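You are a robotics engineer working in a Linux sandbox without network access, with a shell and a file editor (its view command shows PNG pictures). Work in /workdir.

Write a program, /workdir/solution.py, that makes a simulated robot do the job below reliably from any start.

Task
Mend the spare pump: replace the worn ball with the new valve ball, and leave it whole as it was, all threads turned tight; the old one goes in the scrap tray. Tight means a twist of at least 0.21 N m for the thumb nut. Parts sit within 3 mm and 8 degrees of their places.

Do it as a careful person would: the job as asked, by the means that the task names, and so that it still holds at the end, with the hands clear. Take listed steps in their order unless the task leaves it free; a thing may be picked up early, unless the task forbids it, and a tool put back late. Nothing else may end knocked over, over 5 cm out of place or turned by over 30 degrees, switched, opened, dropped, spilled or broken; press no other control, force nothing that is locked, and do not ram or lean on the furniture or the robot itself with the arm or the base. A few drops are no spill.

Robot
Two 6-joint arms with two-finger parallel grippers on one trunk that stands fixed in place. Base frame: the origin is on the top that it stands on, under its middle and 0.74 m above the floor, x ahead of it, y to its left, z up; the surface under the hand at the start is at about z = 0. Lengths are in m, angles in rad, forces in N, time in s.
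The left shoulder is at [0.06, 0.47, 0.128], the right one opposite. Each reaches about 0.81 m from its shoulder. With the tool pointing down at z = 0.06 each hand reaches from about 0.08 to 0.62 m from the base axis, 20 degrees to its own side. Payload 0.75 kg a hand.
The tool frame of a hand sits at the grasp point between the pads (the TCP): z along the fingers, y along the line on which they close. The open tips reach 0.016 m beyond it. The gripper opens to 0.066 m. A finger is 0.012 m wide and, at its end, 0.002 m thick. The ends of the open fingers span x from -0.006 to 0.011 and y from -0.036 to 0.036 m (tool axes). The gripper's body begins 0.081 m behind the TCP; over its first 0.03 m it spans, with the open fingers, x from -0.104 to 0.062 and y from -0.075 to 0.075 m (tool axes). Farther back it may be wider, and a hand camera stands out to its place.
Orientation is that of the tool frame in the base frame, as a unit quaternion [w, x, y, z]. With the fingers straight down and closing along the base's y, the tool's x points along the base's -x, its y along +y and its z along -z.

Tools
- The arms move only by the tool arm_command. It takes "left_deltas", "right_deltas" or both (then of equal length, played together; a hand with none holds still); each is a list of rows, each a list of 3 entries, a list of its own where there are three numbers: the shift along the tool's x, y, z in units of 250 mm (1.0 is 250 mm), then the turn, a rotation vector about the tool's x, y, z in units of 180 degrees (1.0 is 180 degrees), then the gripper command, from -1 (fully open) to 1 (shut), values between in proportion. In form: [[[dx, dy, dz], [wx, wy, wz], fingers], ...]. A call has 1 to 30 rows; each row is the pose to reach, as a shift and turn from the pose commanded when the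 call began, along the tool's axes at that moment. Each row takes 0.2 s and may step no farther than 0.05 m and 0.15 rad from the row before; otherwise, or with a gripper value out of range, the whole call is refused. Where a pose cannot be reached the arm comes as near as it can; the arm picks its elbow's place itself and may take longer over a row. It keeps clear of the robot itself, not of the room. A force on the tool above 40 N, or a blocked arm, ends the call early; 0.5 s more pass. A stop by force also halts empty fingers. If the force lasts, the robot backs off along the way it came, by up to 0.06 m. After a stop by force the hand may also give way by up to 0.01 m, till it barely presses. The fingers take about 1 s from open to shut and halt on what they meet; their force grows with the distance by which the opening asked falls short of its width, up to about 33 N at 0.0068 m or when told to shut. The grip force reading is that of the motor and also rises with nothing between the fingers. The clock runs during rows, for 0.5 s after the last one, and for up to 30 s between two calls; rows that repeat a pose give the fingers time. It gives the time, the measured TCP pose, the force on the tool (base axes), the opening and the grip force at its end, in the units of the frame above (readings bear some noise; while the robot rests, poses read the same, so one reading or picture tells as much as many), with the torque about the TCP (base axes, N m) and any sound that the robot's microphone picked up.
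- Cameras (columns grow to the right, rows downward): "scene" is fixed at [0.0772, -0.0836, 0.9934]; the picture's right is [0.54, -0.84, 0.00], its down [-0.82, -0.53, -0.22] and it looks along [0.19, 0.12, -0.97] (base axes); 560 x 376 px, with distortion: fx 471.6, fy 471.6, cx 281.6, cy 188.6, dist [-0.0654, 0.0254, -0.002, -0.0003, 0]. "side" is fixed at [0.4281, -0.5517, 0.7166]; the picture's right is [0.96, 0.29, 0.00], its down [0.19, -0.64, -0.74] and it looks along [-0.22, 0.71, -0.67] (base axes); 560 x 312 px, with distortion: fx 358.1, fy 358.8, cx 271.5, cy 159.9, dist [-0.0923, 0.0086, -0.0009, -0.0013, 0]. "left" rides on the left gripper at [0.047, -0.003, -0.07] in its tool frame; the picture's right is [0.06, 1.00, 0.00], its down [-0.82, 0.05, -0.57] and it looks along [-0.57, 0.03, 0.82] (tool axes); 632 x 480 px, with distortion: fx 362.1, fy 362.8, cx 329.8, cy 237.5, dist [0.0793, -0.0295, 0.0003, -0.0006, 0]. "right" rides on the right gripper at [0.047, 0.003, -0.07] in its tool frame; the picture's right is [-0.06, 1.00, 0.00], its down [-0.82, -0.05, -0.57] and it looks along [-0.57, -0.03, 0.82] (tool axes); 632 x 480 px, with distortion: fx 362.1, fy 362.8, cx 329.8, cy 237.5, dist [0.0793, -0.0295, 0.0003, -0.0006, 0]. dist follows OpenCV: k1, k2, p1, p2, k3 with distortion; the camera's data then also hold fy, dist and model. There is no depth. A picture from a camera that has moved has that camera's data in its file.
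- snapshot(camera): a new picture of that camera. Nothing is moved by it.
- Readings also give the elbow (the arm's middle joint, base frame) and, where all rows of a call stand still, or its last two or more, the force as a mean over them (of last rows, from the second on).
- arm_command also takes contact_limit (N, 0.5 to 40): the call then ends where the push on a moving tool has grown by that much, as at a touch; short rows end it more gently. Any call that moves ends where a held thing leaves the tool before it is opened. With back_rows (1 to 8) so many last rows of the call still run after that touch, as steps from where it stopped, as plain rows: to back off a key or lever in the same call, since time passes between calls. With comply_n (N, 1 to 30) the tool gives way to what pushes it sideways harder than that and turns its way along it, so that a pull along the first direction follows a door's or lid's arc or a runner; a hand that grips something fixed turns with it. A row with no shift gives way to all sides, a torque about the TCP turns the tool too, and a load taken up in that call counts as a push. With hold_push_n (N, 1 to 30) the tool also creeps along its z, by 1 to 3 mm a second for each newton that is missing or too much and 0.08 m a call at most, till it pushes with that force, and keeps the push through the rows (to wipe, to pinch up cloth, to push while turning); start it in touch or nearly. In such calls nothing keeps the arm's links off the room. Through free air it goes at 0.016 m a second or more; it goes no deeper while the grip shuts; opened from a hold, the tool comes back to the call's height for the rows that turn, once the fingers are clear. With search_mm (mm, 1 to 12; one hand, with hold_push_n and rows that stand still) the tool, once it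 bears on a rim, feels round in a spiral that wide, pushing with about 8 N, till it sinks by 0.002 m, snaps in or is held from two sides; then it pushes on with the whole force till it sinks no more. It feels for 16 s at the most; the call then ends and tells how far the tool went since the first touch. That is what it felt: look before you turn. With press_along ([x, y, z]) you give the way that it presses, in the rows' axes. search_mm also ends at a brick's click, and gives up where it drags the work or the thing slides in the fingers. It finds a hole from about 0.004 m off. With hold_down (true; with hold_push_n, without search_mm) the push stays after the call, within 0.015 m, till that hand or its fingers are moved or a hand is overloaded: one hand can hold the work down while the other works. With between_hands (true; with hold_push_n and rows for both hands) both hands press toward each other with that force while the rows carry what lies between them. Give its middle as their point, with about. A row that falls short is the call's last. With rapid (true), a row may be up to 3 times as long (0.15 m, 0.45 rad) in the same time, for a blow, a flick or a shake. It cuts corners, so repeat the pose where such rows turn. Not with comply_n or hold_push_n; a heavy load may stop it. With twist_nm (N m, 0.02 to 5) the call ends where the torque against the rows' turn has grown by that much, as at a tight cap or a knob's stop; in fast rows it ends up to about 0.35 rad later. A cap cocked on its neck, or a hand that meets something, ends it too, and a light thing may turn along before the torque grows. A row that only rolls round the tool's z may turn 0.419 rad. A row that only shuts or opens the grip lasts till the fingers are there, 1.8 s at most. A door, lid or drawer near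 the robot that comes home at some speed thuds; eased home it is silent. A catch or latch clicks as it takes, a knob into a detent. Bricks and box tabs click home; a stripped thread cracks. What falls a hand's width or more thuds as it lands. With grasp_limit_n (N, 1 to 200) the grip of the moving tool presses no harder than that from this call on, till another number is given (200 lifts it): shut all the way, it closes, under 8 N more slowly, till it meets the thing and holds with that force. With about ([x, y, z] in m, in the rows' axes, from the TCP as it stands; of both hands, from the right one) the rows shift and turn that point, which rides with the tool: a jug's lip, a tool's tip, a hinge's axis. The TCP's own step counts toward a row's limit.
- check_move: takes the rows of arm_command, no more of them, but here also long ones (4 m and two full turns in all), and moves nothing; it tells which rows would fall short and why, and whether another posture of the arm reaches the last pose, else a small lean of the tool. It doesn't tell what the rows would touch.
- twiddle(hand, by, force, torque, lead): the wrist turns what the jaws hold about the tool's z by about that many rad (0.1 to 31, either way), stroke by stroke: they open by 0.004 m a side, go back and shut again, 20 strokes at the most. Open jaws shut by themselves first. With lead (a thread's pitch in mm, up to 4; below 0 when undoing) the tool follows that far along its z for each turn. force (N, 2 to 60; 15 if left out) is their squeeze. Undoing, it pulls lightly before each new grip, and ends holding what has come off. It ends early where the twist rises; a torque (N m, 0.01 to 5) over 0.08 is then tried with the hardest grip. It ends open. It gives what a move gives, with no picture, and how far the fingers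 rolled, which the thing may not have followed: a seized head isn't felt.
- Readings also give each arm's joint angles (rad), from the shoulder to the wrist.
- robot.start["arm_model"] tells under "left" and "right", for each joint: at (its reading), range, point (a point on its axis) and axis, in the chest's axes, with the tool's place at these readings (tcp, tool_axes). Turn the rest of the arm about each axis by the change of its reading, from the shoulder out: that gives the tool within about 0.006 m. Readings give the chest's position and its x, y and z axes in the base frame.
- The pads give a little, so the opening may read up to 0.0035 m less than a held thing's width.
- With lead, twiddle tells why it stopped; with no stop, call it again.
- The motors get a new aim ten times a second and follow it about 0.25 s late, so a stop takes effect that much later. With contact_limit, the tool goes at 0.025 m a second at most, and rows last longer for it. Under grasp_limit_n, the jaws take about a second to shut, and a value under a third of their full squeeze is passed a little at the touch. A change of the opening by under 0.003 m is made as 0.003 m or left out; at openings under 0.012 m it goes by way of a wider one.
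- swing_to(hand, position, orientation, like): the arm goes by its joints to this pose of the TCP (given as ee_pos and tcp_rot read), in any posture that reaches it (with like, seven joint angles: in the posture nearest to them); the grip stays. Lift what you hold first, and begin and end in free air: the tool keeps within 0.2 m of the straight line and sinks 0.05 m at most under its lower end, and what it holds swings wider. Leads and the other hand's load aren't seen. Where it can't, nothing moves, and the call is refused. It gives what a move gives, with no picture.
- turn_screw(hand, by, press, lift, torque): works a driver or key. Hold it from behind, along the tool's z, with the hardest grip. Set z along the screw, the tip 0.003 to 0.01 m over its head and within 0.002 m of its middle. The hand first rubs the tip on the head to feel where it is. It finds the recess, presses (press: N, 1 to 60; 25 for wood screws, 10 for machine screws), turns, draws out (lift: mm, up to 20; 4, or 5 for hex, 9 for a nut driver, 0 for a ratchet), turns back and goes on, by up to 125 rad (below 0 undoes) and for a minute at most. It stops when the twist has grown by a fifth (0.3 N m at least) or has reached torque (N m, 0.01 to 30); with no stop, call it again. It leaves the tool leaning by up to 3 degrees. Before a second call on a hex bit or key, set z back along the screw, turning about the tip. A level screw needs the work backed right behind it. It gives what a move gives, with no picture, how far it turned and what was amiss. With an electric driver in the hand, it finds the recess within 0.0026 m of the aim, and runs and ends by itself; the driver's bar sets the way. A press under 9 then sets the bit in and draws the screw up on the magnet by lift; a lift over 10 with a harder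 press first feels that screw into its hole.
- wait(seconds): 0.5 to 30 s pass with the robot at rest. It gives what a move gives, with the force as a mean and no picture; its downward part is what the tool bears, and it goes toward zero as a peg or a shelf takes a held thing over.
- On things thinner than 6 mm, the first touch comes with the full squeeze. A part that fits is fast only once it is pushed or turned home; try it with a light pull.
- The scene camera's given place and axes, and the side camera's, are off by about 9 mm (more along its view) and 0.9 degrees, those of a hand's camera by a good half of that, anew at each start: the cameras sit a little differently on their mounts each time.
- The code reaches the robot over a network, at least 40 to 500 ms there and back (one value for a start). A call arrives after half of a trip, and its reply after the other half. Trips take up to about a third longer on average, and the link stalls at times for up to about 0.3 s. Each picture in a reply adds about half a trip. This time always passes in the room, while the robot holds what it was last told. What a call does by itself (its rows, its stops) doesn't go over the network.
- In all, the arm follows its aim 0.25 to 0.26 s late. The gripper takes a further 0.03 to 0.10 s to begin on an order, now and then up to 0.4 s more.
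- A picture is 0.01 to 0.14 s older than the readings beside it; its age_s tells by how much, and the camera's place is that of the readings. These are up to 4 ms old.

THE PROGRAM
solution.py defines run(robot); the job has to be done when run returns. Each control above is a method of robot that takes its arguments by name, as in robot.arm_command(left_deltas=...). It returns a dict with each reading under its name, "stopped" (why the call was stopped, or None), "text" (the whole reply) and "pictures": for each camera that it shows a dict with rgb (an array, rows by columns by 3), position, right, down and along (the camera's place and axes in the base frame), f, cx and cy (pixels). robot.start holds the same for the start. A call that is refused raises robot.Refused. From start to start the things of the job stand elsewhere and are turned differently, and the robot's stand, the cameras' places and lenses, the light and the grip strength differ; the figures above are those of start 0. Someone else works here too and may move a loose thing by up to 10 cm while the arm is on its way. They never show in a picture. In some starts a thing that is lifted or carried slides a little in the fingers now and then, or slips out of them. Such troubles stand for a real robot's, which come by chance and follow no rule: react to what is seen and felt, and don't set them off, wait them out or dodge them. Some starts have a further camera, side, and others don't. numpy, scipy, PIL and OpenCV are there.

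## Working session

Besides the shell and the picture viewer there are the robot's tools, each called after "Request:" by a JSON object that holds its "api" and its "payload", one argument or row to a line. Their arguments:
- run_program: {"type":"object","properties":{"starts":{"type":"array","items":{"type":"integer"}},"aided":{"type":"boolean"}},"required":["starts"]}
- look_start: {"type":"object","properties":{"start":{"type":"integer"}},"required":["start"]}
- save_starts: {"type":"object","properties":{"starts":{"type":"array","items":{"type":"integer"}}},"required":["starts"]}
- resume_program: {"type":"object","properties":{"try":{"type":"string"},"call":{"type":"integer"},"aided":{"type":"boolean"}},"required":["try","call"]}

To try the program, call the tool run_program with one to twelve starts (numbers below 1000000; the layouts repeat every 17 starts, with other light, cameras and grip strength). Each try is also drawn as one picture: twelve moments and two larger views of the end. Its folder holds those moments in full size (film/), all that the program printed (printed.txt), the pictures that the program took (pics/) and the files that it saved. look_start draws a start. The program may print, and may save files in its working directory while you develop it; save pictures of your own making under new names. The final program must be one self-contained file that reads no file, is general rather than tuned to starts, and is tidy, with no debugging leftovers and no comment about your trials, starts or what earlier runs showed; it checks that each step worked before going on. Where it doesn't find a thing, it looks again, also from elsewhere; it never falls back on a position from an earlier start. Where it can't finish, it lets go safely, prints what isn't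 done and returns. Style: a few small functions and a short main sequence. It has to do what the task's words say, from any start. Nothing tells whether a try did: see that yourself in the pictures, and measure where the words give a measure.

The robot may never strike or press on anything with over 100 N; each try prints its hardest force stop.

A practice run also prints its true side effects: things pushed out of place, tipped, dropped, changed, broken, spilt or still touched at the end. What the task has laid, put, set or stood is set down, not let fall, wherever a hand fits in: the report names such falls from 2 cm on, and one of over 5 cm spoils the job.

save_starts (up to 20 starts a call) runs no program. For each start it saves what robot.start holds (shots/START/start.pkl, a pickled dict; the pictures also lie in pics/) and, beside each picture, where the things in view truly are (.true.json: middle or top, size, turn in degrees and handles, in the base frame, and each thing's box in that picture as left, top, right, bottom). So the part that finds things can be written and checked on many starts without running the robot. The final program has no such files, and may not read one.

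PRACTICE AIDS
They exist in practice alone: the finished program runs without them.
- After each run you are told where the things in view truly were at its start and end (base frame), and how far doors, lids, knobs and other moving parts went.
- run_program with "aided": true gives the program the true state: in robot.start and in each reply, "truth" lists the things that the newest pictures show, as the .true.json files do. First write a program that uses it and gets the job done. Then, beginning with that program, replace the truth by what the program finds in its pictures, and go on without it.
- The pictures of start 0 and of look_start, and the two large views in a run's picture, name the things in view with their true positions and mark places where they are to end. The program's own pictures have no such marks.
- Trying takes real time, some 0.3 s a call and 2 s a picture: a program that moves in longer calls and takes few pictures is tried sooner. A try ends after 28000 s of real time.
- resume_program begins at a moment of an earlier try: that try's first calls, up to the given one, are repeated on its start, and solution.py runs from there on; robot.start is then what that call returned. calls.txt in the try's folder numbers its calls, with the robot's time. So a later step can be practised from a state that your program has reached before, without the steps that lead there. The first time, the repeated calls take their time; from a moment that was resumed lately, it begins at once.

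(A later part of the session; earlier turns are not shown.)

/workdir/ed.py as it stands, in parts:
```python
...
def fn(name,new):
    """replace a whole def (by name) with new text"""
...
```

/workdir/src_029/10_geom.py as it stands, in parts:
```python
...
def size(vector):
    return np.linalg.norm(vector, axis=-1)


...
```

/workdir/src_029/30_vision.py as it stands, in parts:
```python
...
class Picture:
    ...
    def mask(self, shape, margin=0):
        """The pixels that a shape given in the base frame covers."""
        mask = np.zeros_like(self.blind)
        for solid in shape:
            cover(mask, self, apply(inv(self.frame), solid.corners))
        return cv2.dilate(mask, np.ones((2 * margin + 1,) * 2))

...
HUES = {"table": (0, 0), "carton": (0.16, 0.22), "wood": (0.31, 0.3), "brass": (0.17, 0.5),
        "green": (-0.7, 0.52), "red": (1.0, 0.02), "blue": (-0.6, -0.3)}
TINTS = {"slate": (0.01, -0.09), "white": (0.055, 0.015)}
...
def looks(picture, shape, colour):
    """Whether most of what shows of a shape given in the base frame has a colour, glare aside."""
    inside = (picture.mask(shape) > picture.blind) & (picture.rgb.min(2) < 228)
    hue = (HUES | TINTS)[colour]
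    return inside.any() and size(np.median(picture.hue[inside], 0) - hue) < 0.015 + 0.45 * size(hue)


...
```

```bash
cd /workdir && cat src/60_bench.py src/70_find.py
```

```text
# ---------------------------------------------------------------- what the robot knows of the bench

LEANS = np.radians([0, 12, -12, 24, -24, 36, -36])
PAD = 9 * MM  # how far beyond the TCP a part is gripped
SLACK, PINCH = 14 * MM, 10 * MM  # the opening asked for, over and under a part's width
DEAR, BLOCKED = 30, 220  # the costs of a poor and of an impossible choice


class Part:
    """A loose part: place is where it belongs on the pump, frame where it is, unless it is lost.

    It is gripped waist above its origin, where it is girth across. Lifted by entry from its place, it is clear
    of its neighbours. tilts are the angles at which it can come to rest.
    """

    def __init__(self, name, shape, colour, y, z, waist, girth, entry, tilts=(), weight=0.0):
        self.name, self.shape, self.colour, self.weight = name, shape, colour, weight
        self.waist, self.girth, self.entry = waist * MM, girth * MM, entry * MM
        self.place, self.tilts = pose((0, y, z)), np.radians(tilts)
        self.middle = UP * np.vstack([solid.corners for solid in shape])[:, 2].mean()
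        self.frame, self.fitted, self.lost = self.place, True, shape is BALL

    @property
    def on_edge(self):
        return self.shape is MANIFOLD and self.frame[2, 2] < 0.5

    @property
    def width(self):
        return PLATE if self.on_edge else self.girth

    def solids(self):
        return placed(self.shape, self.frame)

    def bottom(self, frame):
        return min(apply(frame, solid.corners)[:, 2].min() for solid in self.shape)

    def yaws(self, frame):
        """The turns about the upright that leave the part at this pose looking the same."""
        return np.radians(np.arange(-180, 180, 15 if self.shape is not MANIFOLD and abs(frame[2, 2]) > 0.97 else 180))

    def grasps(self):
        """Tool poses that have the part between the pads and clear what it rests on, each with a cost."""
        waist, points = apply(self.frame, UP * self.waist), hand_points(self.width + SLACK)
        floor = self.bottom(self.frame)
        for yaw, lean in itertools.product(self.yaws(self.frame), LEANS):
            tool = backed(downward(waist, heading(self.frame) + yaw) @ pose(turn=(0, lean, 0)), PAD)
            tool = raised(tool, max(0, floor + 2.5 * MM - apply(tool, points)[:, 2].min()))
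            if self.shape is BALL:
                yield tool, 6 * abs(lean)
            elif not (lean and self.fitted):
                yield tool, 30 * angle(-tool[:3, 2], self.frame[:3, 2])

    def edge_grasps(self):
        """The same for the upper edge of the manifold's plate."""
        side = np.sign(self.frame[2, 0])
        edge = self.frame @ pose((side * 0.024, 0, PLATE / 2), (0, -side * np.pi / 2, 0))
        for roll, lean in itertools.product((np.pi / 2, -np.pi / 2), LEANS):
            yield edge @ pose(turn=UP * roll) @ pose(turn=(0, lean, 0)), 30 * abs(lean)

    def placings(self, frame, hold):
        """Tool poses that stand the part, held like that, at a pose or as near to upright as can be, with costs."""
        floor, most = self.bottom(frame), np.radians(52) if self.shape is MANIFOLD else LEANS.max()
        for yaw, lean in itertools.product(self.yaws(frame), LEANS if self.shape is BALL else [0]):
            tool = frame @ pose(turn=UP * yaw) @ pose(turn=(0, lean, 0)) @ inv(hold)
            excess = unit(lean_of(tool)) * max(0, size(lean_of(tool)) - most)
            tool = nudged(tool @ hold, np.r_[0, 0, 0, -excess]) @ inv(hold)
            cost = 6 * abs(lean) + abs(yaw) * (15 if self.shape is MANIFOLD else 4 * (self.shape is CAGE))
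            yield raised(tool, floor - self.bottom(tool @ hold)), cost


class Bench:
    """The arms, the pump with its parts and the things round it."""

    def __init__(self, robot):
        self.robot = robot
        self.arms = [Arm(robot, side) for side in ("left", "right")]
        self.nuts = [Part(name, NUT, "brass", y, DECK + PLATE, 17, 27, 15, (68, 90, 180))
                     for name, y in (("left nut", STUD_Y), ("right nut", -STUD_Y))]
        self.cages = [Part(name, CAGE, "white", y, DECK + COLLAR, 20, 34, 23, (90, 180))
                      for name, y in (("cage", -SEAT_Y), ("other cage", SEAT_Y))]
        self.manifold = Part("manifold", MANIFOLD, "slate", 0, DECK, 57, 30, 38, (27, -27, 95, -95), weight=5)
        self.worn_ball = Part("worn ball", BALL, "wood", -SEAT_Y, DECK + 20 * MM, 2, 22, 3)
        self.new_ball = Part("new ball", BALL, "green", -SEAT_Y, DECK + 20 * MM, 0, 22, 3)
        self.new_ball.fitted = False
        self.parts = [*self.nuts, *self.cages, self.manifold, self.worn_ball, self.new_ball]
        self.pump = self.tray = self.rest = self.leaflet = self.room = self.headroom = None
        self.scene_error = np.zeros(3)
        self.attempt, self.chosen, self.failed = 0, np.eye(4), []

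    def assembly(self, but=None):
        """The pump as it stands now."""
        if self.pump is None:
            return []
        return sum((part.solids() for part in self.parts if part.fitted and not part.lost and part is not but),
                   placed(BODY, self.pump))

    def obstacles(self, but=None):
        things = [(WALLS, self.pump), (LEAFLET, self.leaflet), (TRAY, self.tray), (REST, self.rest)]
        things += [(part.shape, part.frame) for part in self.parts
                   if not (part.fitted or part.lost or part is but or self.holder(part))]
        return sum((placed(*thing) for thing in things if thing[1] is not None), ROBOT + self.assembly(but))

    def holder(self, part):
        return next((arm for arm in self.arms if arm.load is part), None)

    def clearances(self, arm, tools):
        """The room that a hand and its load have at each of some poses."""
        load = placed(arm.load.shape, arm.hold) if arm.load else []
        points = np.vstack([hand_points(WIDE), *(solid.corners for solid in load)])
        points = np.array([apply(tool, points) for tool in tools])
        return np.min([solid.distances(points) for solid in self.obstacles()], (0, 2))

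    def travel(self, arm, goal):
        """Take a hand to a pose, by a detour where the straight way is narrower than its ends."""
        out, up, over = arm.route(goal)
        room = self.clearances(arm, [up, *arm.path(up, [over])])
        detour = np.array([0.17, 0.2 * arm.sign, max(up[2, 3], over[2, 3])])
        narrow = bool(room.min() < min(0.04, room[0], room[-1]) - 0.015)
        if narrow: say('DROP detour', room.min())  #D
        arm.move(out, up, *[downward(detour, arm.bearing(detour))] * narrow, over, goal)

    def make_way(self, arm=None):
        """Take the arms home, all but one."""
        for other in self.arms:
            if other is not arm:
                if size(gap(other.tool, other.home)[:3]) > 0.05:
                    self.travel(other, other.home)
                other.steady()

    def visit(self, arm, goal):
        self.make_way(arm)
        self.travel(arm, goal)

    def overview(self, camera="scene"):
        """A picture from a fixed camera, with the arms out of the way."""
        self.make_way()
        picture = Picture(self.robot.snapshot(camera=camera)["pictures"][camera])
        picture.frame = nudged(picture.frame, -self.scene_error * (camera == "scene"))
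        return picture

    def stand_pump(self, frame):
        self.pump = pose(frame[:3, 3] * (1, 1, 0), UP * heading(frame))
        for part in self.parts:
            part.frame = self.pump @ part.place

    def sight(self, arm, picture, leeway=(0.008, 0.05)):
        """Learn from the hand's picture of the pump where the tool truly is."""
        seen, _ = locate(picture.without(arm.load.solids() if arm.load else []),
                         placed(self.assembly(), inv(arm.tool)), inv(arm.mount), np.repeat(leeway, 3))
        if seen is None:
            raise Mishap(f"the {arm.side} hand's camera does not make out the pump")
        arm.tool = arm.tool @ inv(arm.mount @ seen)
        picture.frame = arm.tool @ arm.mount
        arm.mind_load()
        say('err', arm.side, g6(arm.error.ravel()))  #D

    def ways(self, part, options, arms):
        """For (tool pose, cost) options, the (cost, arm, tool pose) within reach.

        Lack of room adds to the cost, and so does likeness to a pose that has failed.
        """
        ways = [(cost, arm, tool) for tool, cost in options for arm in arms
                if arm.reaches(tool) and arm.reaches(backed(tool, 0.04))]
        if not ways:
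            raise Mishap(f"no hand reaches the place for the {part.name}")
        hand = hand_points(part.width + SLACK)
        points = np.array([[apply(backed(tool, back), hand) for _, _, tool in ways] for back in (0, 0.06)])
        room, entrance = np.min([solid.distances(points) for solid in self.obstacles(part)], 0)
        extras = np.sum(np.exp(-room / (7 * MM)) + 10 * (room < MM), 1) + BLOCKED * (entrance.min(1) < 3 * MM)
        extras += 45 * np.exp(-room[:, hand[:, 2] < -0.05].min(1).clip(-4 * MM) / (5 * MM))
        for other in self.failed:
            extras += [12 * np.exp(-size(gap(tool, other) * np.repeat((20, 5), 3))) for _, _, tool in ways]
        return [(cost + extra + arm.strain(backed(tool, part.entry + 0.03)), arm, tool)
                for (cost, arm, tool), extra in zip(ways, extras)]

    def prices(self, part, frame):
        """What it costs each arm to put a part at a pose, more than it costs the better one."""
        ways = self.ways(part, part.placings(frame, inv(downward(UP * (part.waist + PAD)))), self.arms)
        costs = {arm: min([way[0] for way in ways if way[1] is arm], default=np.inf) for arm in self.arms}
        return {arm: min(cost - min(costs.values()), DEAR) for arm, cost in costs.items()}

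    def choose(self, part, options, prices):
        """The best arm and tool pose among the options; prices tells which arms may serve, and at what cost."""
        cost, arm, tool = min(self.ways(part, options, prices), key=lambda way: way[0] + prices[way[1]])
        self.chosen = tool
        if cost > BLOCKED:
            raise Mishap(f"there is no room for a hand round the {part.name}")
        say('plan', part.name, arm.side, round(cost, 1), np.degrees(arm.posture(tool)[3:]).round())  #D
        return arm, tool

    def favour(self, *arms):
        return {arm: 0 if arm in arms else DEAR for arm in self.arms}


# ---------------------------------------------------------------- finding things

def views(bench):
    """Pictures of the table, from the fixed cameras and then from the hands."""
    for camera in ("scene", "side"):
        if camera in bench.robot.start["pictures"]:
            yield bench.overview(camera)
    for arm, y in itertools.product(bench.arms, (0.25, 0.1)):
        bench.visit(arm, downward((0.19, y * arm.sign, 0.29)))
        yield arm.look()


def look_round(bench, finder, name):
    for picture in views(bench):
        frame = finder(picture)
        if frame is not None:
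            return frame
    raise Mishap(f"the {name} is nowhere to be seen")


def take_stock(bench):
    """Note where the things round the pump are and how much room the bare table has; returns the picture."""
    picture = bench.overview()
    bench.leaflet = find_leaflet(picture)
    picture = picture.without(placed(LEAFLET, bench.leaflet) + bench.assembly(), 1)
    bench.tray = find_tray(picture)
    bench.rest = find_slab(picture, coloured(picture, "wood"), 0.02, 0.075, 0.01)
    ball = bench.new_ball
    if ball.lost and not bench.holder(ball):
        for place in patches(picture, ball.colour, BALL_RADIUS, 1.5, 10)[:1]:
            ball.frame, ball.lost = pose(place), False
    tall = [solid for solid in bench.obstacles() if solid.corners[:, 2].min() < 0.08 < solid.corners[:, 2].max()]
    bench.headroom = np.min([solid.distances(GRID + UP * 0.08) for solid in tall], 0)
    bench.room = np.minimum(bare_table(picture.without(bench.obstacles(), 0)), size(GRID - ball.frame[:3, 3]) - 0.045)
    return picture


def pin_pump(bench, arm):
    """Correct the pump's place by a look along it, from farther back at later attempts; True if it hardly moved."""
    distance = 0.15 + 0.01 * bench.attempt
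    bench.visit(arm, bench.pump @ downward((0, arm.sign * distance, CRUISE), -arm.sign * np.pi / 2))
    bench.sight(arm, arm.look(), (0.02, 0.06))
    shift = -arm.error_at(arm.read)[:3]
    bench.stand_pump(nudged(bench.pump, shift))
    arm.error[0, :2] = 0
    say('pump', bench.pump[:2, 3], heading(bench.pump))  #D
    return size(shift[:2]) < 8 * MM


def find(bench, ball):
    """Set up the cameras and find the pump, the things round it and the new ball."""
    bench.make_way()
    for arm in bench.arms:
        arm.error[:] = 0
        arm.calibrate()
    seen = look_round(bench, find_pump, "pump")
    bench.stand_pump(seen)
    if not any(pin_pump(bench, bench.arms[bench.attempt % 2]) for _ in range(3)):
        raise Mishap("the looks at the pump do not agree")
    bench.scene_error += gap(bench.pump, seen)[:3]
    take_stock(bench)
    if ball.lost:
        hover(bench, ball)


def leeway_of(part, shift, tilt):
    return [shift] * 3 + ([1e-4] * 3 if part.shape is BALL else [tilt, tilt, 0.1 if part.shape is MANIFOLD else 1e-4])


def merit(part, frame, share):
    """How well a part fits at a pose, from the share of its edges that were found; less if it dips into the table."""
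    return share + 10 * min(0, part.bottom(frame))


def measure(picture, part, frame, shift, tilt):
    """A part's pose from a picture (or None), sought round the given one, and its merit."""
    seen, share = locate(picture, part.shape, inv(picture.frame) @ frame, leeway_of(part, shift, tilt))
    return (None, 0.0) if seen is None else (picture.frame @ seen, merit(part, picture.frame @ seen, share))


def traces(bench, picture, part):
    """Poses, on the table or on the pump's deck, at which a picture shows something of a part's colour and size."""
    for level in (0, DECK + 0.004, DECK + 0.018):
        if part.shape is MANIFOLD:
            frames = [find_slab(picture, coloured(picture, part.colour), 0.027, half, level + height)
                      for half, height in ((0.128, PLATE), (0.078, 0.035))]
        else:
            frames = [pose(place * (1, 1, 0)) for place in patches(picture, part.colour, level + 0.018, 1.2, 20)[:8]]
        for frame in frames:
            if frame is not None and (not level or np.all(np.abs((inv(bench.pump) @ frame)[:2, 3]) < (0.04, 0.14))):
                yield raised(frame, level)


def resting_poses(part, spot):
    """The ways in which a part may lie at a spot; the long manifold is taken to point about as it did."""
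    if part.shape is MANIFOLD:
        slides, yaws = (0, 0.04, -0.04), [np.pi * (spot[:3, 1] @ part.frame[:3, 1] < 0)]
    else:
        slides, yaws = [0], np.radians(np.arange(0, 360, 30))
    for tilt, slide in itertools.product((0, *part.tilts), slides):
        for yaw in yaws if abs(np.cos(tilt)) < 0.99 else yaws[:1]:
            frame = pose((0, slide, 0), UP * yaw) @ pose(turn=(0, tilt, 0)) @ pose(-part.middle)
            yield spot @ raised(frame, -part.bottom(frame))


def footing(part, frame):
    """The spot on which a part rests at a pose."""
    return pose((*apply(frame, part.middle)[:2], part.bottom(frame)), UP * heading(frame))


def plausible(bench, picture, part, frame):
    """Whether a part can be at a pose, and the picture has its colour there."""
    middle = apply(frame, part.middle)
    room = min(solid.distances(middle) for solid in placed(BODY, bench.pump))
    return room > -5 * MM and middle[0] > GRID[0, 0, 0] and looks(picture, placed(part.shape, frame), part.colour)


def recognise(bench, picture, part, hints):
    """The pose at which a picture shows a part, however it lies; or None. hints are spots worth a try."""
    twins = [other for other in bench.parts if other is not part and not other.lost and other.shape is part.shape]
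    drawings = [] if part.shape is MANIFOLD else placed(LEAFLET, bench.leaflet)
    picture = picture.without(sum((twin.solids() for twin in twins), drawings))
    maps, best = edge_maps(picture), (0.5, None)

    def edges(eye):
        return outline(part.shape, eye)

    spots = *hints, *traces(bench, picture, part)
    for frame in itertools.chain([part.frame], *(resting_poses(part, spot) for spot in spots)):
        distance = size(gap(picture.frame, frame)[:3])
        reach = int(70 if part.shape is MANIFOLD else min(70, 8 / distance))
        for guess in shifted_guesses(picture, maps, edges, inv(picture.frame) @ frame, reach, int(distance < 0.52)):
            seen, share = fit_edges(picture, edges, guess, leeway_of(part, 0.005, 0.14), (reach // 5, 5, 3, 2, 2))
            DEBUG(picture, part.shape, seen, share, None)  #D
            share *= picture.clear(picture.pixels(apply(seen, edges(inv(seen)[:3, 3])[0]))).mean() ** 0.3
            score = merit(part, picture.frame @ seen, share)
            if share > 0.62 and score > best[0] and plausible(bench, picture, part, picture.frame @ seen):
                best = score, picture.frame @ seen
    say('recognised', part.name, best[0])  #D
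    return best[1]


def lookout(bench, place):
    """An arm and a tool pose from which its camera sees a place, or None."""
    arms = sorted(bench.arms, key=lambda arm: size(arm.shoulder - place))
    for back, roll, arm in itertools.product((0.04, 0.12), (0, 0.8, -0.8, 1.6, -1.6, 2.4, -2.4), arms):
        tool = downward(place * (1, 1, 0) + UP * CRUISE, arm.bearing(place) + roll) @ pose((back, 0, 0))
        if arm.reaches(tool) and bench.clearances(arm, [tool])[0] > 0.03:
            return arm, tool
    return None


def whereabouts(bench, part):
    """Poses at which a part may be: the last known one, then whatever a search in widening circles turns up."""
    last = part.frame[:3, 3]
    if not part.lost:
        yield part.frame
    hints = traces(bench, take_stock(bench).without(bench.obstacles(), 0), part)
    sweep = map(pose, GRID[24:120:26, 20::25].reshape(-1, 3))
    hints, sweep = (sorted(spots, key=lambda spot: size(spot[:3, 3] - last)) for spots in (hints, sweep))
    on_pump = [raised(footing(part, bench.pump @ part.place), part.entry * share) for share in (0, 0.5, 0.9)]
    for arm, tool in filter(None, (lookout(bench, spot[:3, 3]) for spot in (pose(last), *hints[:2], *sweep))):
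        arm.opening = WIDE
        bench.visit(arm, tool)
        frame = recognise(bench, arm.look(), part, hints[:2] + on_pump)
        cmp('found', bench, part, frame)  #D
        if frame is not None:
            yield frame


def gauge(picture, part, frame):
    """The pose of a part at rest, sought round the given one and, if it is loose, end for end as well; or None."""
    standing = frame[2, 2] > 0.99 and frame[2, 3] < 0.03
    leeway = (0.003, 0.015) if part.fitted else (0.01, 0.025 if standing else 0.12)
    frame, score = measure(picture, part, frame, *leeway)
    if frame is None or part.fitted or np.pi not in part.tilts:
        return frame
    other, rival = measure(picture, part, frame @ pose(2 * part.middle, (0, np.pi, 0)), *leeway)
    say('flip', round(score, 2), round(rival, 2))  #D
    return other if rival > score + 0.06 else frame


def spot(bench, arm, part, tolerance=0.015):
    """Look at a part and note where it is; returns the picture if that is about where it was thought to be."""
    picture, expected = arm.look(), part.frame
    if part.fitted:
        bench.sight(arm, picture)
    frame = None if part.lost else gauge(picture, part, expected)
    if frame is None:
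        part.fitted, part.lost = False, True
        frame = recognise(bench, picture, part, [footing(part, expected)])
        frame = None if frame is None else gauge(picture, part, frame)
    cmp('spot', bench, part, frame)  #D
    if frame is None:
        return None
    part.frame, part.lost = frame, False
    return picture if size(gap(expected, frame)[:3]) < tolerance and expected[:3, 2] @ frame[:3, 2] > 0.9 else None


def swung(tool, lean):
    """A tool pose turned about the line between its pads."""
    return tool @ pose(UP * PAD, (0, lean, 0)) @ pose(-UP * PAD)


def hover(bench, part, prices=None):
    """Find a part and bring an open hand over it; returns the arm, its grasp in the part's frame and a picture."""
    for frame in whereabouts(bench, part):
        part.frame = frame
        for _ in range(3):
            grasps = part.edge_grasps() if part.on_edge else part.grasps()
            arm, tool = bench.choose(part, grasps, prices or bench.favour())
            if part is bench.manifold and not (part.fitted or part.on_edge):
                tool = swung(tool, arm.peep)
            grasp = inv(part.frame) @ tool
            arm.opening = part.width + SLACK
            bench.visit(arm, backed(tool, 0.06))
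            picture = spot(bench, arm, part)
            if picture:
                return arm, grasp, picture
            if part.lost:
                break
    raise Trouble(f"the {part.name} is nowhere to be seen")


def check_hold(arm):
    """See how the load sits in the fingers, and mark it as lost if that does not show; returns the picture."""
    part, picture = arm.load, arm.look()
    between = copy.copy(picture)
    between.blind = picture.blind * (part.shape is MANIFOLD)
    for swing in (0, 0.3, -0.3, 0.7, -0.7):
        frame, _ = measure(between, part, swung(arm.tool, swing) @ arm.hold, 0.003, 0.06)
        part.lost = frame is None
        if not part.lost:
            say('hold', g6(gap(arm.hold, inv(arm.tool) @ frame)), (inv(arm.tool) @ frame)[:3, 2:].T.ravel())  #D
            part.frame, arm.hold = frame, inv(arm.tool) @ frame
            break
    if part.shape is BALL:
        arm.hold[:3, :3] = downward(UP)[:3, :3]
    return picture


def redness(bench, cage):
    """Look down into a cage: the hue where its ball sits, below zero for green."""
    picture = hover(bench, cage)[2]
    inside = picture.mask(cage.solids()[1:2]) & picture.mask(placed(BALL, raised(cage.frame, 12 * MM)))
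    say('redness', np.median(picture.hue[inside > 0], 0))  #D
    return np.median(picture.hue[inside > 0, 0])


def single_out(bench, ball):
    """Note which of the two cages holds the ball that is not green."""
    left, right = (redness(bench, cage) for cage in reversed(bench.cages))
    if not abs(left - right) > 0.25:
        raise Mishap("the worn ball cannot be told from the sound one")
    if left > right:
        for part in (*bench.cages, ball, bench.new_ball):
            part.place[1, 3] *= -1
    for part in (*bench.cages, ball):
        part.frame, part.fitted, part.lost = bench.pump @ part.place, True, False


def red_round(picture, frame, margin):
    """Whether what shows within so many pixels of a ball at this pose is the tray's red."""
    ball = placed(BALL, frame)
    picture = picture.without(ball)
    ring = (picture.mask(ball, margin) > 0) & (picture.blind == 0)
    say('red', ring.sum(), coloured(picture, "red")[ring].mean())  #D
    return ring.any() and coloured(picture, "red")[ring].mean() > 0.7
```

```bash
cd /workdir && cat src/80_steps.py dev/m1.py
```

```text
# ---------------------------------------------------------------- handling parts

def reach_for(bench, part, prices):
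    """Bring the open fingers round a part, looking at it on the way; returns the arm."""
    for _ in range(4):
        arm, grasp, _ = hover(bench, part, prices)
        arm.move(backed(part.frame @ grasp, 0.035))
        if spot(bench, arm, part, 0.008):
            arm.settle(backed(part.frame @ grasp, 0.02), 2 * MM, 5 * MM, 6)
            arm.settle(backed(part.frame @ grasp, 0.008), 2 * MM, 5 * MM, 2)
            arm.settle(part.frame @ grasp, MM, 1.5 * MM, 7)
            if (part.fitted or spot(bench, arm, part, 0.005)) and size(arm.miss(part.frame @ grasp)[:3]) < 5 * MM:
                return arm
        bench.failed.append(bench.chosen)
        arm.move(backed(arm.tool, 0.06))
    raise Mishap(f"the hand does not get to the {part.name}")


def lift_off(arm, part):
    """Grip a part and draw it clear of the pump; False where it is held fast."""
    arm.grip(part.width - PINCH, grasp_limit_n=200)
    st(arm, 'grip')  #D
    if abs(arm.width - part.width + 2 * MM) > 3.7 * MM:
        raise Mishap(f"the fingers did not get hold of the {part.name}")
    arm.load, arm.hold, part.fitted = part, inv(arm.tool) @ part.frame, False
    if part.frame[2, 3] > DECK / 2 and not arm.lift(part.place[2, 3] + part.entry + 2 * MM - part.frame[2, 3]):
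        arm.unload().fitted = True
    return not part.fitted


def pick_up(bench, part, prices):
    """Get a part into a hand, unless it is in one, and see how it is held; returns the arm."""
    if not bench.holder(part) and not lift_off(reach_for(bench, part, prices), part):
        raise Mishap(f"the {part.name} is stuck")
    check_hold(bench.holder(part))
    return bench.holder(part)


def let_go(arm):
    """Open the fingers round the load and draw back."""
    arm.unload()
    arm.nudge(UP * 2.5 * MM)
    arm.grip(arm.width + SLACK)
    st(arm, 'open')  #D
    arm.move(backed(arm.tool, 0.06))


def carry(bench, arm, frame, height):
    """Take the load to a height above a pose; returns the pose as turned to suit the hand."""
    tool = bench.choose(arm.load, arm.load.placings(frame, arm.hold), {arm: 0})[1]
    bench.visit(arm, raised(tool, height))
    return tool @ arm.hold


def set_down(arm, frame):
    """Put the load down by touch at a pose just below it."""
    part, tool = arm.load, frame @ inv(arm.hold)
    arm.settle(raised(tool, 0.012), 3 * MM, 5 * MM, 3)
    if not arm.lower(raised(tool, -0.025)):
        raise Mishap(f"nothing bears the {part.name}")
    let_go(arm)
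    part.frame = pose((*part.frame[:2, 3], part.bottom(frame) - part.bottom(np.eye(4))), UP * heading(part.frame))


def effort(bench, arm, frame):
    """What it costs an arm to stand its load at a pose; a wrist near the end of its range counts against it."""
    with contextlib.suppress(Mishap):
        ways = bench.ways(arm.load, arm.load.placings(frame, arm.hold), [arm])
        return min(cost + 3 * DEAR * (abs(arm.posture(tool)[5]) > 2) for cost, _, tool in ways)
    return np.inf


def free_place(bench, part, arms=None, helpers=()):
    """The arm and the pose on the bare table that suit a part best; any helpers have to reach it too."""
    arms = arms or [arm for arm, price in bench.prices(part, bench.pump @ part.place).items() if price < 3]
    askew = any(arm.load is part and not arm.holds_straight() for arm in arms)
    room, manifold, best = np.minimum(bench.room, bench.headroom - (0.09 if askew else 0.04)), bench.manifold, []
    if manifold.fitted and part is not manifold:
        kept = free_place(bench, manifold)[1]
        room = np.minimum(room, MANIFOLD[0].at(kept).distances(GRID))
    for yaw in np.radians(np.arange(-90, 91, 15)) if part is manifold else [0]:
        end = np.int32(np.round(np.array([np.cos(yaw), -np.sin(yaw)]) * 21 * (part is manifold)))
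        line = cv2.line(np.zeros((43, 43), np.uint8), (21 - end).tolist(), (21 + end).tolist(), 1)
        spare = cv2.erode(room, line) - (0.055 if part is manifold else 0.045)
        for arm in arms:
            spans = np.array([size(GRID[..., :2] - each.shoulder[:2]) for each in (arm, *helpers)])
            score = (np.minimum(3 * spare, 0.2 * spare).clip(max=0.006)
                     - 0.07 * size(GRID - bench.pump[:3, 3] - (0, arm.sign * 0.2, 0))
                     - (np.abs(spans - 0.38) - 0.12).clip(0).max(0) * (0.3 if helpers else 1)
                     - 0.004 * abs(yaw) - 0.1 * size(arm.shoulder - apply(bench.pump, part.place[:3, 3])))
            frame = pose(GRID.reshape(-1, 3)[score.argmax()], UP * yaw)
            best.append((score.max() - (effort(bench, arm, frame) / 1000 if askew else 0), arm, frame))
            best[-1] += (spare.ravel()[score.argmax()],)  #D
    say('free', part.name, [(e[1].side, e[2][:2, 3], round(np.degrees(heading(e[2]))), round(e[3], 3)) for e in [max(best, key=lambda entry: entry[0])]])  #D
    arm, frame = max(best, key=lambda entry: entry[0])[1:3]
    return arm, raised(frame, -part.bottom(frame))


def park(bench, arm, helpers=()):
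    """Stand the load on a free place on the table; one that is held askew comes to rest as it may."""
    part = arm.load
    frame = carry(bench, arm, free_place(bench, part, [arm], helpers)[1], 0.035)
    check_hold(arm)
    part.lost = not arm.holds_straight()
    set_down(arm, frame)
    spot(bench, arm, part)
    if part.lost:
        raise Mishap(f"the {part.name} is not where it was put")
    take_stock(bench)


def fetch(bench, part, frame):
    """Get a part straight into a hand that can put it at a pose; returns the arm."""
    prices = bench.prices(part, frame)
    for _ in range(4):
        arm = pick_up(bench, part, prices)
        if prices[arm] < DEAR and arm.holds_straight():
            return arm
        park(bench, arm, bench.arms if prices[arm] >= DEAR else ())
    raise Mishap(f"no hand gets a good grip on the {part.name}")


def take_off(bench, part):
    """Take a part off the pump and stand it on the table."""
    if part.shape is NUT and part.fitted:
        unscrew(bench, part)
    park(bench, pick_up(bench, part, bench.favour(free_place(bench, part)[0])))


def scrap(bench, ball):
    """Lay a ball in the scrap tray."""
    for _ in range(4):
        if not (ball.fitted or bench.holder(ball)) and red_round(hover(bench, ball)[2], ball.frame, 11):
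            return
        bench.tray = look_round(bench, find_tray, "scrap tray")
        target = raised(bench.tray, 4 * MM + BALL_RADIUS)
        arm = fetch(bench, ball, target)
        frame = carry(bench, arm, target, 0.045)
        if red_round(check_hold(arm).without(ball.solids()), frame, 40):
            set_down(arm, frame)
    raise Mishap(f"the {ball.name} is not in the scrap tray")


def line_up(bench, arm):
    """Bring the load just above its place on the pump; returns the pose that it is to have there.

    The manifold hides the pump from the hand's camera, so it is held a little aside for the first look.
    """
    part = arm.load
    frame = carry(bench, arm, bench.pump @ part.place, part.entry + 0.028 + 4 * MM * part.weight)
    if part.shape is MANIFOLD:
        arm.nudge(arm.tool[:3, 0] * (-0.028, -0.028, 0))
    bench.sight(arm, check_hold(arm), (0.004, 0.03))
    for height in (0.015, 0.006):
        goal = raised(frame, part.entry + height) @ inv(arm.hold)
        if not arm.holds_straight():
            break
        arm.nudge(arm.miss(goal) * (1, 1, 0, 1, 1, 1))
        arm.lower(goal)
        with contextlib.suppress(Mishap):
            bench.sight(arm, check_hold(arm), (0.002, 0.01))
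        cmp('held', bench, part, arm.tool @ arm.hold)  #D
    if not arm.holds_straight():
        raise Mishap(f"the {part.name} has shifted in the fingers")
    return frame


def insert(bench, arm, short):
    """Lower the load into its place on the pump, or to that far short of it, and let go."""
    part, frame = arm.load, line_up(bench, arm)
    arm.lower(raised(frame, short - 0.008) @ inv(arm.hold))
    for feel in (False, True, True, None):
        if (arm.tool @ arm.hold)[2, 3] < frame[2, 3] + short + 2.8 * MM:
            return let_go(arm)
        if feel:
            arm.send(np.zeros((5, 6)), hold_push_n=5, search_mm=4)
        check_hold(arm)
        cmp('stuck', bench, part, arm.tool @ arm.hold)  #D
    raise Mishap(f"the {part.name} does not go into its place")


def inspect(bench, part, short):
    """See that a part sits in its place, or no more than that far short of it."""
    hover(bench, part, bench.favour(min(bench.arms, key=lambda arm: size(gap(arm.tool, part.frame)[:3]))))
    off = gap(bench.pump @ part.place, part.frame)
    part.fitted = bool(part.fitted and size(off[:2]) < 2.2 * MM and -3.5 * MM < off[2] < short + 3.5 * MM
                       and angle(part.frame[:3, 2], UP) < 0.06)
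    if not part.fitted:
        raise Mishap(f"the {part.name} does not sit in its place")


def put_on(bench, part, short=0.0):
    """Bring a part to its place on the pump, or that far short of it; every other attempt takes a fresh grip."""
    if bench.holder(part) and not bench.attempt % 2:
        park(bench, bench.holder(part))
    if not part.fitted:
        insert(bench, fetch(bench, part, bench.pump @ part.place), short)
        part.frame, part.fitted, part.lost = raised(bench.pump @ part.place, short), True, False
    inspect(bench, part, short)


# ---------------------------------------------------------------- the nuts

def stroke(arm, nut, way, squeeze, **options):
    """Turn a nut by the wrist's whole range: off (way 1) or on (way -1)."""
    arm.grip(nut.width + 10 * MM)
    miss = apply(nut.frame, UP * (nut.waist + PAD)) - arm.tool[:3, 3]
    st(arm, 'loose ' + str((miss * 1000).round(1)))  #D
    if size(miss * (1, 1, 0.5)) > MM:
        arm.nudge(miss / 2)
    arm.roll_to(-way * ROLL)
    if arm.stopped:
        raise Mishap(f"the hand cannot turn round the {nut.name}")
    arm.grip(nut.width - PINCH, grasp_limit_n=squeeze)
    arm.roll_to(way * ROLL, way * PITCH * UP, **options)
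    st(arm, 'stroke')  #D
    height = nut.frame[2, 3] + (arm.posture(arm.read)[5] + way * ROLL) / (2 * np.pi) * PITCH
    nut.frame[2, 3] = np.clip(height, nut.place[2, 3], nut.place[2, 3] + THREAD)


def unscrew(bench, nut):
    """Turn a nut till it lifts off its stud."""
    arm = reach_for(bench, nut, bench.favour(bench.arms[bench.nuts.index(nut)]))
    for _ in range(12):
        stroke(arm, nut, 1, 200)
        if nut.frame[2, 3] - nut.place[2, 3] > THREAD - 0.6 * MM and lift_off(arm, nut):
            return
    raise Mishap(f"the {nut.name} does not come off")


def tighten(arm, nut):
    """Turn a nut on in small steps with the hardest grip; True once the twist is well above what counts as tight."""
    arm.grip(nut.width + 10 * MM)
    arm.roll_to(0.5)
    arm.grip(nut.width - PINCH, grasp_limit_n=200)
    twists = [0.0]
    for _ in range(20):
        arm.roll_to(arm.posture(arm.aim)[5] - 0.03)
        twists.append(arm.torque[2])
        if np.mean(twists[-2:]) > 1.7 * TIGHT or len(twists) > 8 and max(twists) < TIGHT / 2:
            break
    say('tight', np.array(twists))  #D
    return np.convolve(twists, (0.5, 0.5)).max() > 1.35 * TIGHT


def screw_on(bench, nut):
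    """Set a nut on its stud, run it down with a light grip and turn it tight."""
    put_on(bench, nut, THREAD)
    arm = reach_for(bench, nut, bench.favour(bench.arms[bench.nuts.index(nut)]))
    for _ in range(11):
        stroke(arm, nut, -1, 10 + 5 * bench.attempt, twist_nm=0.1)
        if arm.stopped and tighten(arm, nut):
            break
    else:
        raise Mishap(f"the {nut.name} does not get tight")
    arm.grip(nut.width + SLACK)
    arm.move(backed(arm.tool, 0.06))
    inspect(bench, nut, THREAD)
    if nut.frame[2, 3] > nut.place[2, 3] + 0.55 * THREAD:
        take_off(bench, nut)
        raise Mishap(f"the {nut.name} jammed before it was home")


# ---------------------------------------------------------------- the job

def withdraw(bench):
    """Open the fingers that hold no load and take the arms out of the way."""
    for arm in bench.arms:
        if not arm.load and arm.holding():
            arm.grip(min(WIDE, arm.width + 12 * MM))
    bench.make_way()


def persist(bench, step, part):
    """Do a step, starting it afresh after a mishap."""
    bench.failed = []
    for attempt in range(8):
        bench.attempt = attempt
        try:
            if attempt:
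                withdraw(bench)
            return step(bench, part)
        except (Mishap, bench.robot.Refused) as mishap:
            print(f"Mishap: {mishap}.")
            bench.failed.append(bench.chosen)
            say('MISHAP', mishap)  #D
    raise Trouble("a step failed again and again")


def cage_in(bench, ball):
    """Put the cage over the new ball, and see that the ball is still under it."""
    cage = bench.cages[0]
    put_on(bench, cage)
    if redness(bench, cage) > HUES[ball.colour][0] / 3:
        persist(bench, take_off, cage)
        persist(bench, put_on, ball)
        raise Mishap(f"the {ball.name} did not show in its cage")


def lay_aside(bench, arm):
    """Lower the load, just as it is held, onto what is below the arm's home."""
    bench.make_way()
    arm.move(raised(arm.tool, 0.08 - arm.load.bottom(arm.load.frame)))
    if arm.lower(raised(arm.tool, -0.1)):
        let_go(arm)


def clear_hands(bench):
    """Put down whatever is still held and withdraw."""
    for put_down, arm in itertools.product((park, lay_aside), bench.arms):
        with contextlib.suppress(Trouble, bench.robot.Refused):
            if arm.load:
                put_down(bench, arm)
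    with contextlib.suppress(Trouble, bench.robot.Refused):
        withdraw(bench)


def plan(bench):
    """The steps, each with its part. The other cage is only checked, and the left nut is tried again at the end."""
    left_nut, right_nut = bench.nuts
    cage, other_cage = bench.cages
    return [(find, bench.new_ball),
            (take_off, left_nut), (take_off, right_nut), (take_off, bench.manifold),
            (single_out, bench.worn_ball), (take_off, cage), (scrap, bench.worn_ball),
            (put_on, bench.new_ball), (cage_in, bench.new_ball), (put_on, other_cage), (put_on, bench.manifold),
            (screw_on, left_nut), (screw_on, right_nut), (screw_on, left_nut)]


def run(robot):
    bench = Bench(robot)
    steps = plan(bench)
    try:
        while steps:
            persist(bench, *steps[0])
            steps.pop(0)
        print("The pump is mended.")
    except (Trouble, robot.Refused) as trouble:
        undone = "; ".join(f"{step.__name__.replace('_', ' ')} the {part.name}" for step, part in steps)
        print(f"Stopped: {trouble}. Not done: {undone}.")
    clear_hands(bench)
```

```bash
cd /workdir && cat ed.py && cat t24.py && python3 - <<'P'
from ed import *
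fn('looks','''def looks(picture, shape, colour):
    """Whether a shape given in the base frame has a colour, all over or in its brightest third, glare aside."""
    inside = (picture.mask(shape) > picture.blind) & (picture.rgb.min(2) < 228)
    hues, hue = picture.hue[inside][np.argsort(-picture.rgb[inside, 1])], (HUES | TINTS)[colour]
    return len(hues) > 2 and any(size(np.median(hues[:len(hues) // parts], 0) - hue) < 0.015 + 0.45 * size(hue)
                                 for parts in (1, 3))
''')
P
grep -n "def looks" -A10 src/30_vision.py
```

```text
import glob
def rep(a,b,n=1):
    hits=[f for f in glob.glob('/workdir/src/*.py') if a in open(f).read()]
    assert len(hits)==1,(hits,a); s=open(hits[0]).read(); assert s.count(a)==n,(s.count(a),a); open(hits[0],'w').write(s.replace(a,b))
def fn(name,new):
    """replace a whole def (by name) with new text"""
    import ast
    hits=[]
    for f in glob.glob('/workdir/src/*.py'):
        for node in ast.walk(ast.parse(open(f).read())):
            if isinstance(node,(ast.FunctionDef,ast.ClassDef)) and node.name==name: hits.append((f,node))
    assert len(hits)==1,(name,hits); f,node=hits[0]; L=open(f).read().split('\n')
    L[node.lineno-1:node.end_lineno]=new.strip('\n').split('\n'); open(f,'w').write('\n'.join(L))
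from cs import *
import dv,multiprocessing as mp
def one(c):
    b,pic,part=restore(c); t=truth(c,b,part); sh=[]
    dv.say=lambda *a: sh.append(a[-1])
    hints=list(c['hints'])[:2]+[raised(footing(part,b.pump@part.place),h*part.entry) for h in (0,.5,.9)]
    t0=time.process_time(); r=recognise(b,pic,part,hints); dt=time.process_time()-t0
    vis=t is not None and pic.clear(pic.shows_at(t[0][None]))[0]
    if r is None: return ('FN' if vis else 'TN',c['run'][-3:],c['n'],part.name,0,dt,None)
    ok=t is not None and size(middle(part,r)-t[0])<.018
    tilt=np.degrees(angle(r[:3,2],UP)); kind='FP' if not ok else 'TP' if part.shape is BALL or abs(tilt-t[1])<30 else 'ORI'
    if part.name=='new ball': kind='TP'
    inside=(pic.mask(placed(part.shape,r))>0)&(pic.blind==0); g=pic.rgb.mean(2)
    return (kind,c['run'][-3:],c['n'],part.name,sh[-1],dt,(round(coloured(pic,part.colour)[inside].mean(),2),round(float(np.percentile(g[inside],75)/np.median(g[pic.blind==0])),2),np.median(pic.hue[inside],0).round(2),round(size(r[:3,3]-pic.frame[:3,3]),2)))
C=[c for c in cases('rec') if len(sys.argv)<2 or str(c['part']) in sys.argv[1]]
with mp.Pool(2) as P: out=P.map(one,C,1)
import collections
print(collections.Counter((o[3].split()[-1],o[0]) for o in out),'cpu',np.percentile([o[5] for o in out],[50,90,100]))
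for o in out:
    if o[0] in('FP','ORI') or o[0]=='TP' and (o[4]<.75): print(*o[:4],round(o[4],2),*o[6])
print('FN',[o[1]+':'+str(o[2])+o[3] for o in out if o[0]=='FN'])
255:def looks(picture, shape, colour):
256-    """Whether a shape given in the base frame has a colour, all over or in its brightest third, glare aside."""
257-    inside = (picture.mask(shape) > picture.blind) & (picture.rgb.min(2) < 228)
258-    hues, hue = picture.hue[inside][np.argsort(-picture.rgb[inside, 1])], (HUES | TINTS)[colour]
259-    return len(hues) > 2 and any(size(np.median(hues[:len(hues) // parts], 0) - hue) < 0.015 + 0.45 * size(hue)
260-                                 for parts in (1, 3))
261-
262-
263-def patches(picture, colour, height, least, most):
264-    """The middles of the patches of a colour that lie at a height and whose area is in a range (cm2), largest first."""
265-    found = []
```

```bash
cd /workdir && cat mk.sh && cat cs.py && cat dv.py | head -30 && ./mk.sh dev/m1.py && time OMP_NUM_THREADS=1 timeout 570 python3 t24.py
```

```text
#!/bin/bash
# mk.sh main.py [rec path] [calls]
( cat src/[0-8]*.py $1; if [ -n "$2" ]; then echo "REPLAY=('/workdir/runs/$2/rec.pkl',$3)"; else echo "REPLAY=()"; fi; cat dev/rec.py ) > solution.py
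python3 -m py_compile solution.py; date
from dv import *
def say(*a): pass
def cmp(*a): pass
def cases(kind=None,pat='*'):
    for f in sorted(glob.glob(f'cache/{pat}.pkl')):
        for c in pickle.load(open(f,'rb')):
            if kind in(None,c['kind']): yield c
class FakeArm:
    load=None
    def __init__(s,*a): pass
def restore(c):
    global Arm
    Arm=FakeArm
    import dv; dv.Arm=FakeArm
    b=Bench(None)
    for p,s in zip(b.parts,c['parts']): p.__dict__.update(copy.deepcopy(s))
    b.__dict__.update(c['things'])
    pic=Picture(c['data'],c['cast']); pic.frame=c['frame']; pic.blind=(np.unpackbits(c['blind'])[:pic.blind.size].reshape(pic.blind.shape)*255).astype(np.uint8)
    return b,pic,b.parts[c['part']]
def truth(c,b,part):
    """true middle (bench frame), tilt; of the same-kind thing that is not a known twin"""
    c0=[t for t in c['truth0'] if t['name']=='manifold'][0]['centre']; c0=np.array([c0[0],c0[1],0])
    T=[(apply(b.pump,np.array(t['centre'])-c0),t['tilt'],t['name']) for t in c['truth'] if 'centre' in t and part.name.split()[-1]==t['name'].split()[-1]]
    for o in b.parts:
        if o is not part and o.shape is part.shape and not o.lost: T=[t for t in T if size((t[0]-o.frame[:3,3])[:2])>0.015]
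    if part.shape is BALL: T=[t for t in T if ('worn' in t[2])==('worn' in part.name) and ('new' in t[2])==('new' in part.name)]
    return T[0] if T else None
def middle(part,frame): return apply(frame,UP*np.mean([f(np.vstack([s.corners for s in part.shape])[:,2]) for f in(min,max)]))
import glob,pickle,time,sys,os
for f in sorted(glob.glob('/workdir/src/[0-8]*.py')): exec(compile(open(f).read(),f,'exec'))
np.set_printoptions(precision=4, suppress=True, linewidth=200)
def nominal(side):
    s=1 if side=='left' else -1
    return pose((0.047,-0.0029*s,-0.07),(0,0,-0.06*s))@pose(turn=(0,-np.radians(35),0))@pose(turn=(0,0,np.pi/2))
def T_of(p,R):
    T=np.eye(4);T[:3,:3]=R;T[:3,3]=p;return T
def draw(pic,items,scale=1,mask=False):
    im=cv2.resize(pic.rgb[...,::-1].clip(0,255).astype(np.uint8),None,fx=scale,fy=scale,interpolation=cv2.INTER_CUBIC)
    for k,(shape,seen) in enumerate(items):
        e=outline(shape,inv(seen)[:3,3]) if isinstance(shape,list) else shape
        for u,v in traced(pic,*e,seen)[1]: cv2.circle(im,(int(round(((u+.5)*scale-.5)*4)),int(round(((v+.5)*scale-.5)*4))),4,[(0,0,255),(255,0,255),(0,255,0),(255,255,0)][k%4],-1,cv2.LINE_AA,2)
    if mask: cv2.drawContours(im,[(c*scale).astype(np.int32) for c in cv2.findContours(pic.blind,cv2.RETR_LIST,cv2.CHAIN_APPROX_SIMPLE)[0]],-1,(0,255,255),1)
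    return im
def mont(ims,cols,out='a',scale=1):
    ims=[cv2.resize(i,None,fx=scale,fy=scale,interpolation=cv2.INTER_AREA if scale<1 else cv2.INTER_CUBIC) for i in ims]
    H=max(i.shape[0] for i in ims);W=max(i.shape[1] for i in ims)
    m=np.zeros((-(-len(ims)//cols)*H,cols*W,3),np.uint8)
    for k,i in enumerate(ims): m[k//cols*H:k//cols*H+i.shape[0],k%cols*W:k%cols*W+i.shape[1]]=i
    cv2.imwrite('/workdir/view/'+out+'.jpg',m,[cv2.IMWRITE_JPEG_QUALITY,93])
def g6(d): return f"{(d[:3]*1000).round(1)}mm {np.degrees(d[3:]).round(2)}deg"
def load(run):
    f=open(f'/workdir/runs/{run}/rec.pkl','rb'); out=[]
    while True:
        try: out.append(pickle.load(f))
        except Exception: return out
def snaps(R,cam): return [(i,r[2]['pictures'][cam]) for i,r in enumerate(R) if i and r[0]=='snapshot' and cam in r[2]['pictures']]
def DEBUG(*a): pass
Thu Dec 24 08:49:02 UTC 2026Traceback (most recent call last):
  File "/workdir/t24.py", line 15, in <module>
    C=[c for c in cases('rec') if len(sys.argv)<2 or str(c['part']) in sys.argv[1]]
                  ~~~~~^^^^^^^
  File "/workdir/cs.py", line 7, in cases
    if kind in(None,c['kind']): yield c
                    ~^^^^^^^^
TypeError: string indices must be integers, not 'str'

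real	0m2.110s
user	0m0.550s
sys	0m1.516s
```

```bash
cd /workdir && ls -la cache | head -80; grep -l "cache/" *.py
```

```text
total 1704456
drwxr-xr-x  2 agent agent      4096 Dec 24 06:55 .
drwxr-xr-x 17 agent agent      4096 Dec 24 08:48 ..
-rw-r--r--  1 agent agent  35279307 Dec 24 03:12 013_start106.pkl
-rw-r--r--  1 agent agent  60061576 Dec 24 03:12 013_start111.pkl
-rw-r--r--  1 agent agent  28585844 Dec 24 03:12 014_start117.pkl
-rw-r--r--  1 agent agent   2860557 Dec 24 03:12 014_start118.pkl
-rw-r--r--  1 agent agent  30507980 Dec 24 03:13 014_start126.pkl
-rw-r--r--  1 agent agent  79121752 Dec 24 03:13 015_start106.pkl
-rw-r--r--  1 agent agent 110564703 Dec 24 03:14 015_start117.pkl
-rw-r--r--  1 agent agent  89613219 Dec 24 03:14 015_start118.pkl
-rw-r--r--  1 agent agent  45744185 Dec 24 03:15 015_start121.pkl
-rw-r--r--  1 agent agent  58115349 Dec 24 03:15 015_start126.pkl
-rw-r--r--  1 agent agent 111552206 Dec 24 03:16 015_start127.pkl
-rw-r--r--  1 agent agent  43855532 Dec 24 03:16 015_start128.pkl
-rw-r--r--  1 agent agent  56256348 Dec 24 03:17 015_start129.pkl
-rw-r--r--  1 agent agent 120152162 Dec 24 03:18 015_start130.pkl
-rw-r--r--  1 agent agent  10483473 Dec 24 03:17 015_start131.pkl
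-rw-r--r--  1 agent agent   5760009 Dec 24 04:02 016_start106.pkl
-rw-r--r--  1 agent agent  54508214 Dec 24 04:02 016_start110.pkl
-rw-r--r--  1 agent agent  90000275 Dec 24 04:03 016_start111.pkl
-rw-r--r--  1 agent agent 122561340 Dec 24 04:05 016_start117.pkl
-rw-r--r--  1 agent agent  79566935 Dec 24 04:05 016_start118.pkl
-rw-r--r--  1 agent agent  62082757 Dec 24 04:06 016_start121.pkl
-rw-r--r--  1 agent agent  38338791 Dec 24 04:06 016_start126.pkl
-rw-r--r--  1 agent agent  69808306 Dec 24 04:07 016_start127.pkl
-rw-r--r--  1 agent agent  85266912 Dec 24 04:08 016_start128.pkl
-rw-r--r--  1 agent agent 125885348 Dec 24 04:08 016_start129.pkl
-rw-r--r--  1 agent agent  69815346 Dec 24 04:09 016_start130.pkl
-rw-r--r--  1 agent agent  57254712 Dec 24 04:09 016_start131.pkl
-rw-r--r--  1 agent agent    556965 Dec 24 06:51 st_025_start156.pkl
-rw-r--r--  1 agent agent    556965 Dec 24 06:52 st_025_start159.pkl
-rw-r--r--  1 agent agent    556965 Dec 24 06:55 st_025_start167.pkl
cs.py
t19.py
t38.py
t39.py
t40.py
```

```bash
cd /workdir && sed -i "s/def cases(kind=None,pat='\*')/def cases(kind=None,pat='0*')/" cs.py && time OMP_NUM_THREADS=1 timeout 575 python3 t24.py
```

```text
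Counter({('nut', 'TP'): 85, ('cage', 'TP'): 63, ('nut', 'TN'): 43, ('manifold', 'TP'): 42, ('manifold', 'TN'): 35, ('cage', 'TN'): 26, ('ball', 'TP'): 23, ('nut', 'FN'): 9, ('cage', 'FN'): 7, ('nut', 'ORI'): 5, ('nut', 'FP'): 5, ('manifold', 'FN'): 1, ('cage', 'FP'): 1}) cpu [1.5659 4.1169 8.1244]
ORI 106 380 left nut 0.78 0.86 0.85 [0.21 0.57] 0.31
TP 117 176 manifold 0.64 0.93 0.71 [ 0.01 -0.09] 0.3
FP 117 222 right nut 0.72 0.23 0.72 [-0.06 -0.12] 0.35
FP 117 269 right nut 0.65 0.26 0.67 [ 0.02 -0.01] 0.35
FP 126 324 right nut 0.71 0.29 1.16 [-0.01 -0.06] 0.28
ORI 127 69 left nut 0.85 0.87 0.95 [0.21 0.58] 0.31
TP 128 205 manifold 0.72 0.85 0.68 [ 0.01 -0.09] 0.28
TP 130 240 cage 0.68 0.67 1.12 [0.06 0.02] 0.29
TP 111 326 cage 0.71 0.61 1.45 [0.06 0.  ] 0.3
TP 111 353 cage 0.56 0.62 1.51 [0.05 0.01] 0.14
TP 111 367 cage 0.68 0.6 1.36 [0.05 0.02] 0.14
TP 111 420 cage 0.7 0.59 1.31 [0.06 0.02] 0.13
TP 117 583 left nut 0.66 0.89 1.09 [0.22 0.6 ] 0.14
ORI 117 736 right nut 0.75 0.84 1.11 [0.2  0.54] 0.3
FP 117 739 right nut 0.81 0.95 0.76 [0.21 0.64] 0.12
FP 117 772 right nut 0.63 0.23 0.68 [ 0.04 -0.  ] 0.37
ORI 117 774 right nut 0.88 0.81 0.88 [0.2 0.6] 0.41
TP 117 811 right nut 0.64 0.85 0.69 [0.2  0.54] 0.41
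TP 117 820 right nut 0.65 0.71 0.6 [0.21 0.54] 0.44
TP 117 829 right nut 0.66 0.79 0.68 [0.2  0.54] 0.44
TP 117 838 right nut 0.66 0.74 0.68 [0.2  0.54] 0.44
TP 117 847 right nut 0.65 0.8 0.68 [0.21 0.55] 0.44
TP 117 856 right nut 0.68 0.81 0.69 [0.2  0.54] 0.44
FP 121 213 cage 0.66 0.54 1.11 [ 0.04 -0.02] 0.31
TP 126 286 cage 0.71 0.69 1.53 [0.05 0.  ] 0.13
TP 126 289 cage 0.7 0.75 1.41 [0.05 0.01] 0.16
TP 126 308 cage 0.75 0.46 1.26 [0.05 0.  ] 0.27
TP 127 472 left nut 0.72 0.93 1.23 [0.21 0.58] 0.13
TP 128 209 cage 0.66 0.5 1.23 [0.05 0.01] 0.13
TP 128 395 cage 0.7 0.55 1.33 [0.06 0.01] 0.13
TP 128 432 cage 0.71 0.56 1.3 [0.06 0.01] 0.13
ORI 130 515 left nut 0.86 0.86 0.86 [0.22 0.6 ] 0.18
TP 131 217 cage 0.63 0.63 1.3 [0.04 0.01] 0.23
FN ['117:248right nut', '117:263right nut', '127:531cage', '128:243manifold', '130:231cage', '130:233cage', '111:388cage', '111:451cage', '111:456cage', '117:401cage', '117:617left nut', '117:818right nut', '117:827right nut', '117:836right nut', '117:845right nut', '117:854right nut', '128:709right nut']
real	6m8.876s
user	12m4.121s
sys	0m2.953s
```

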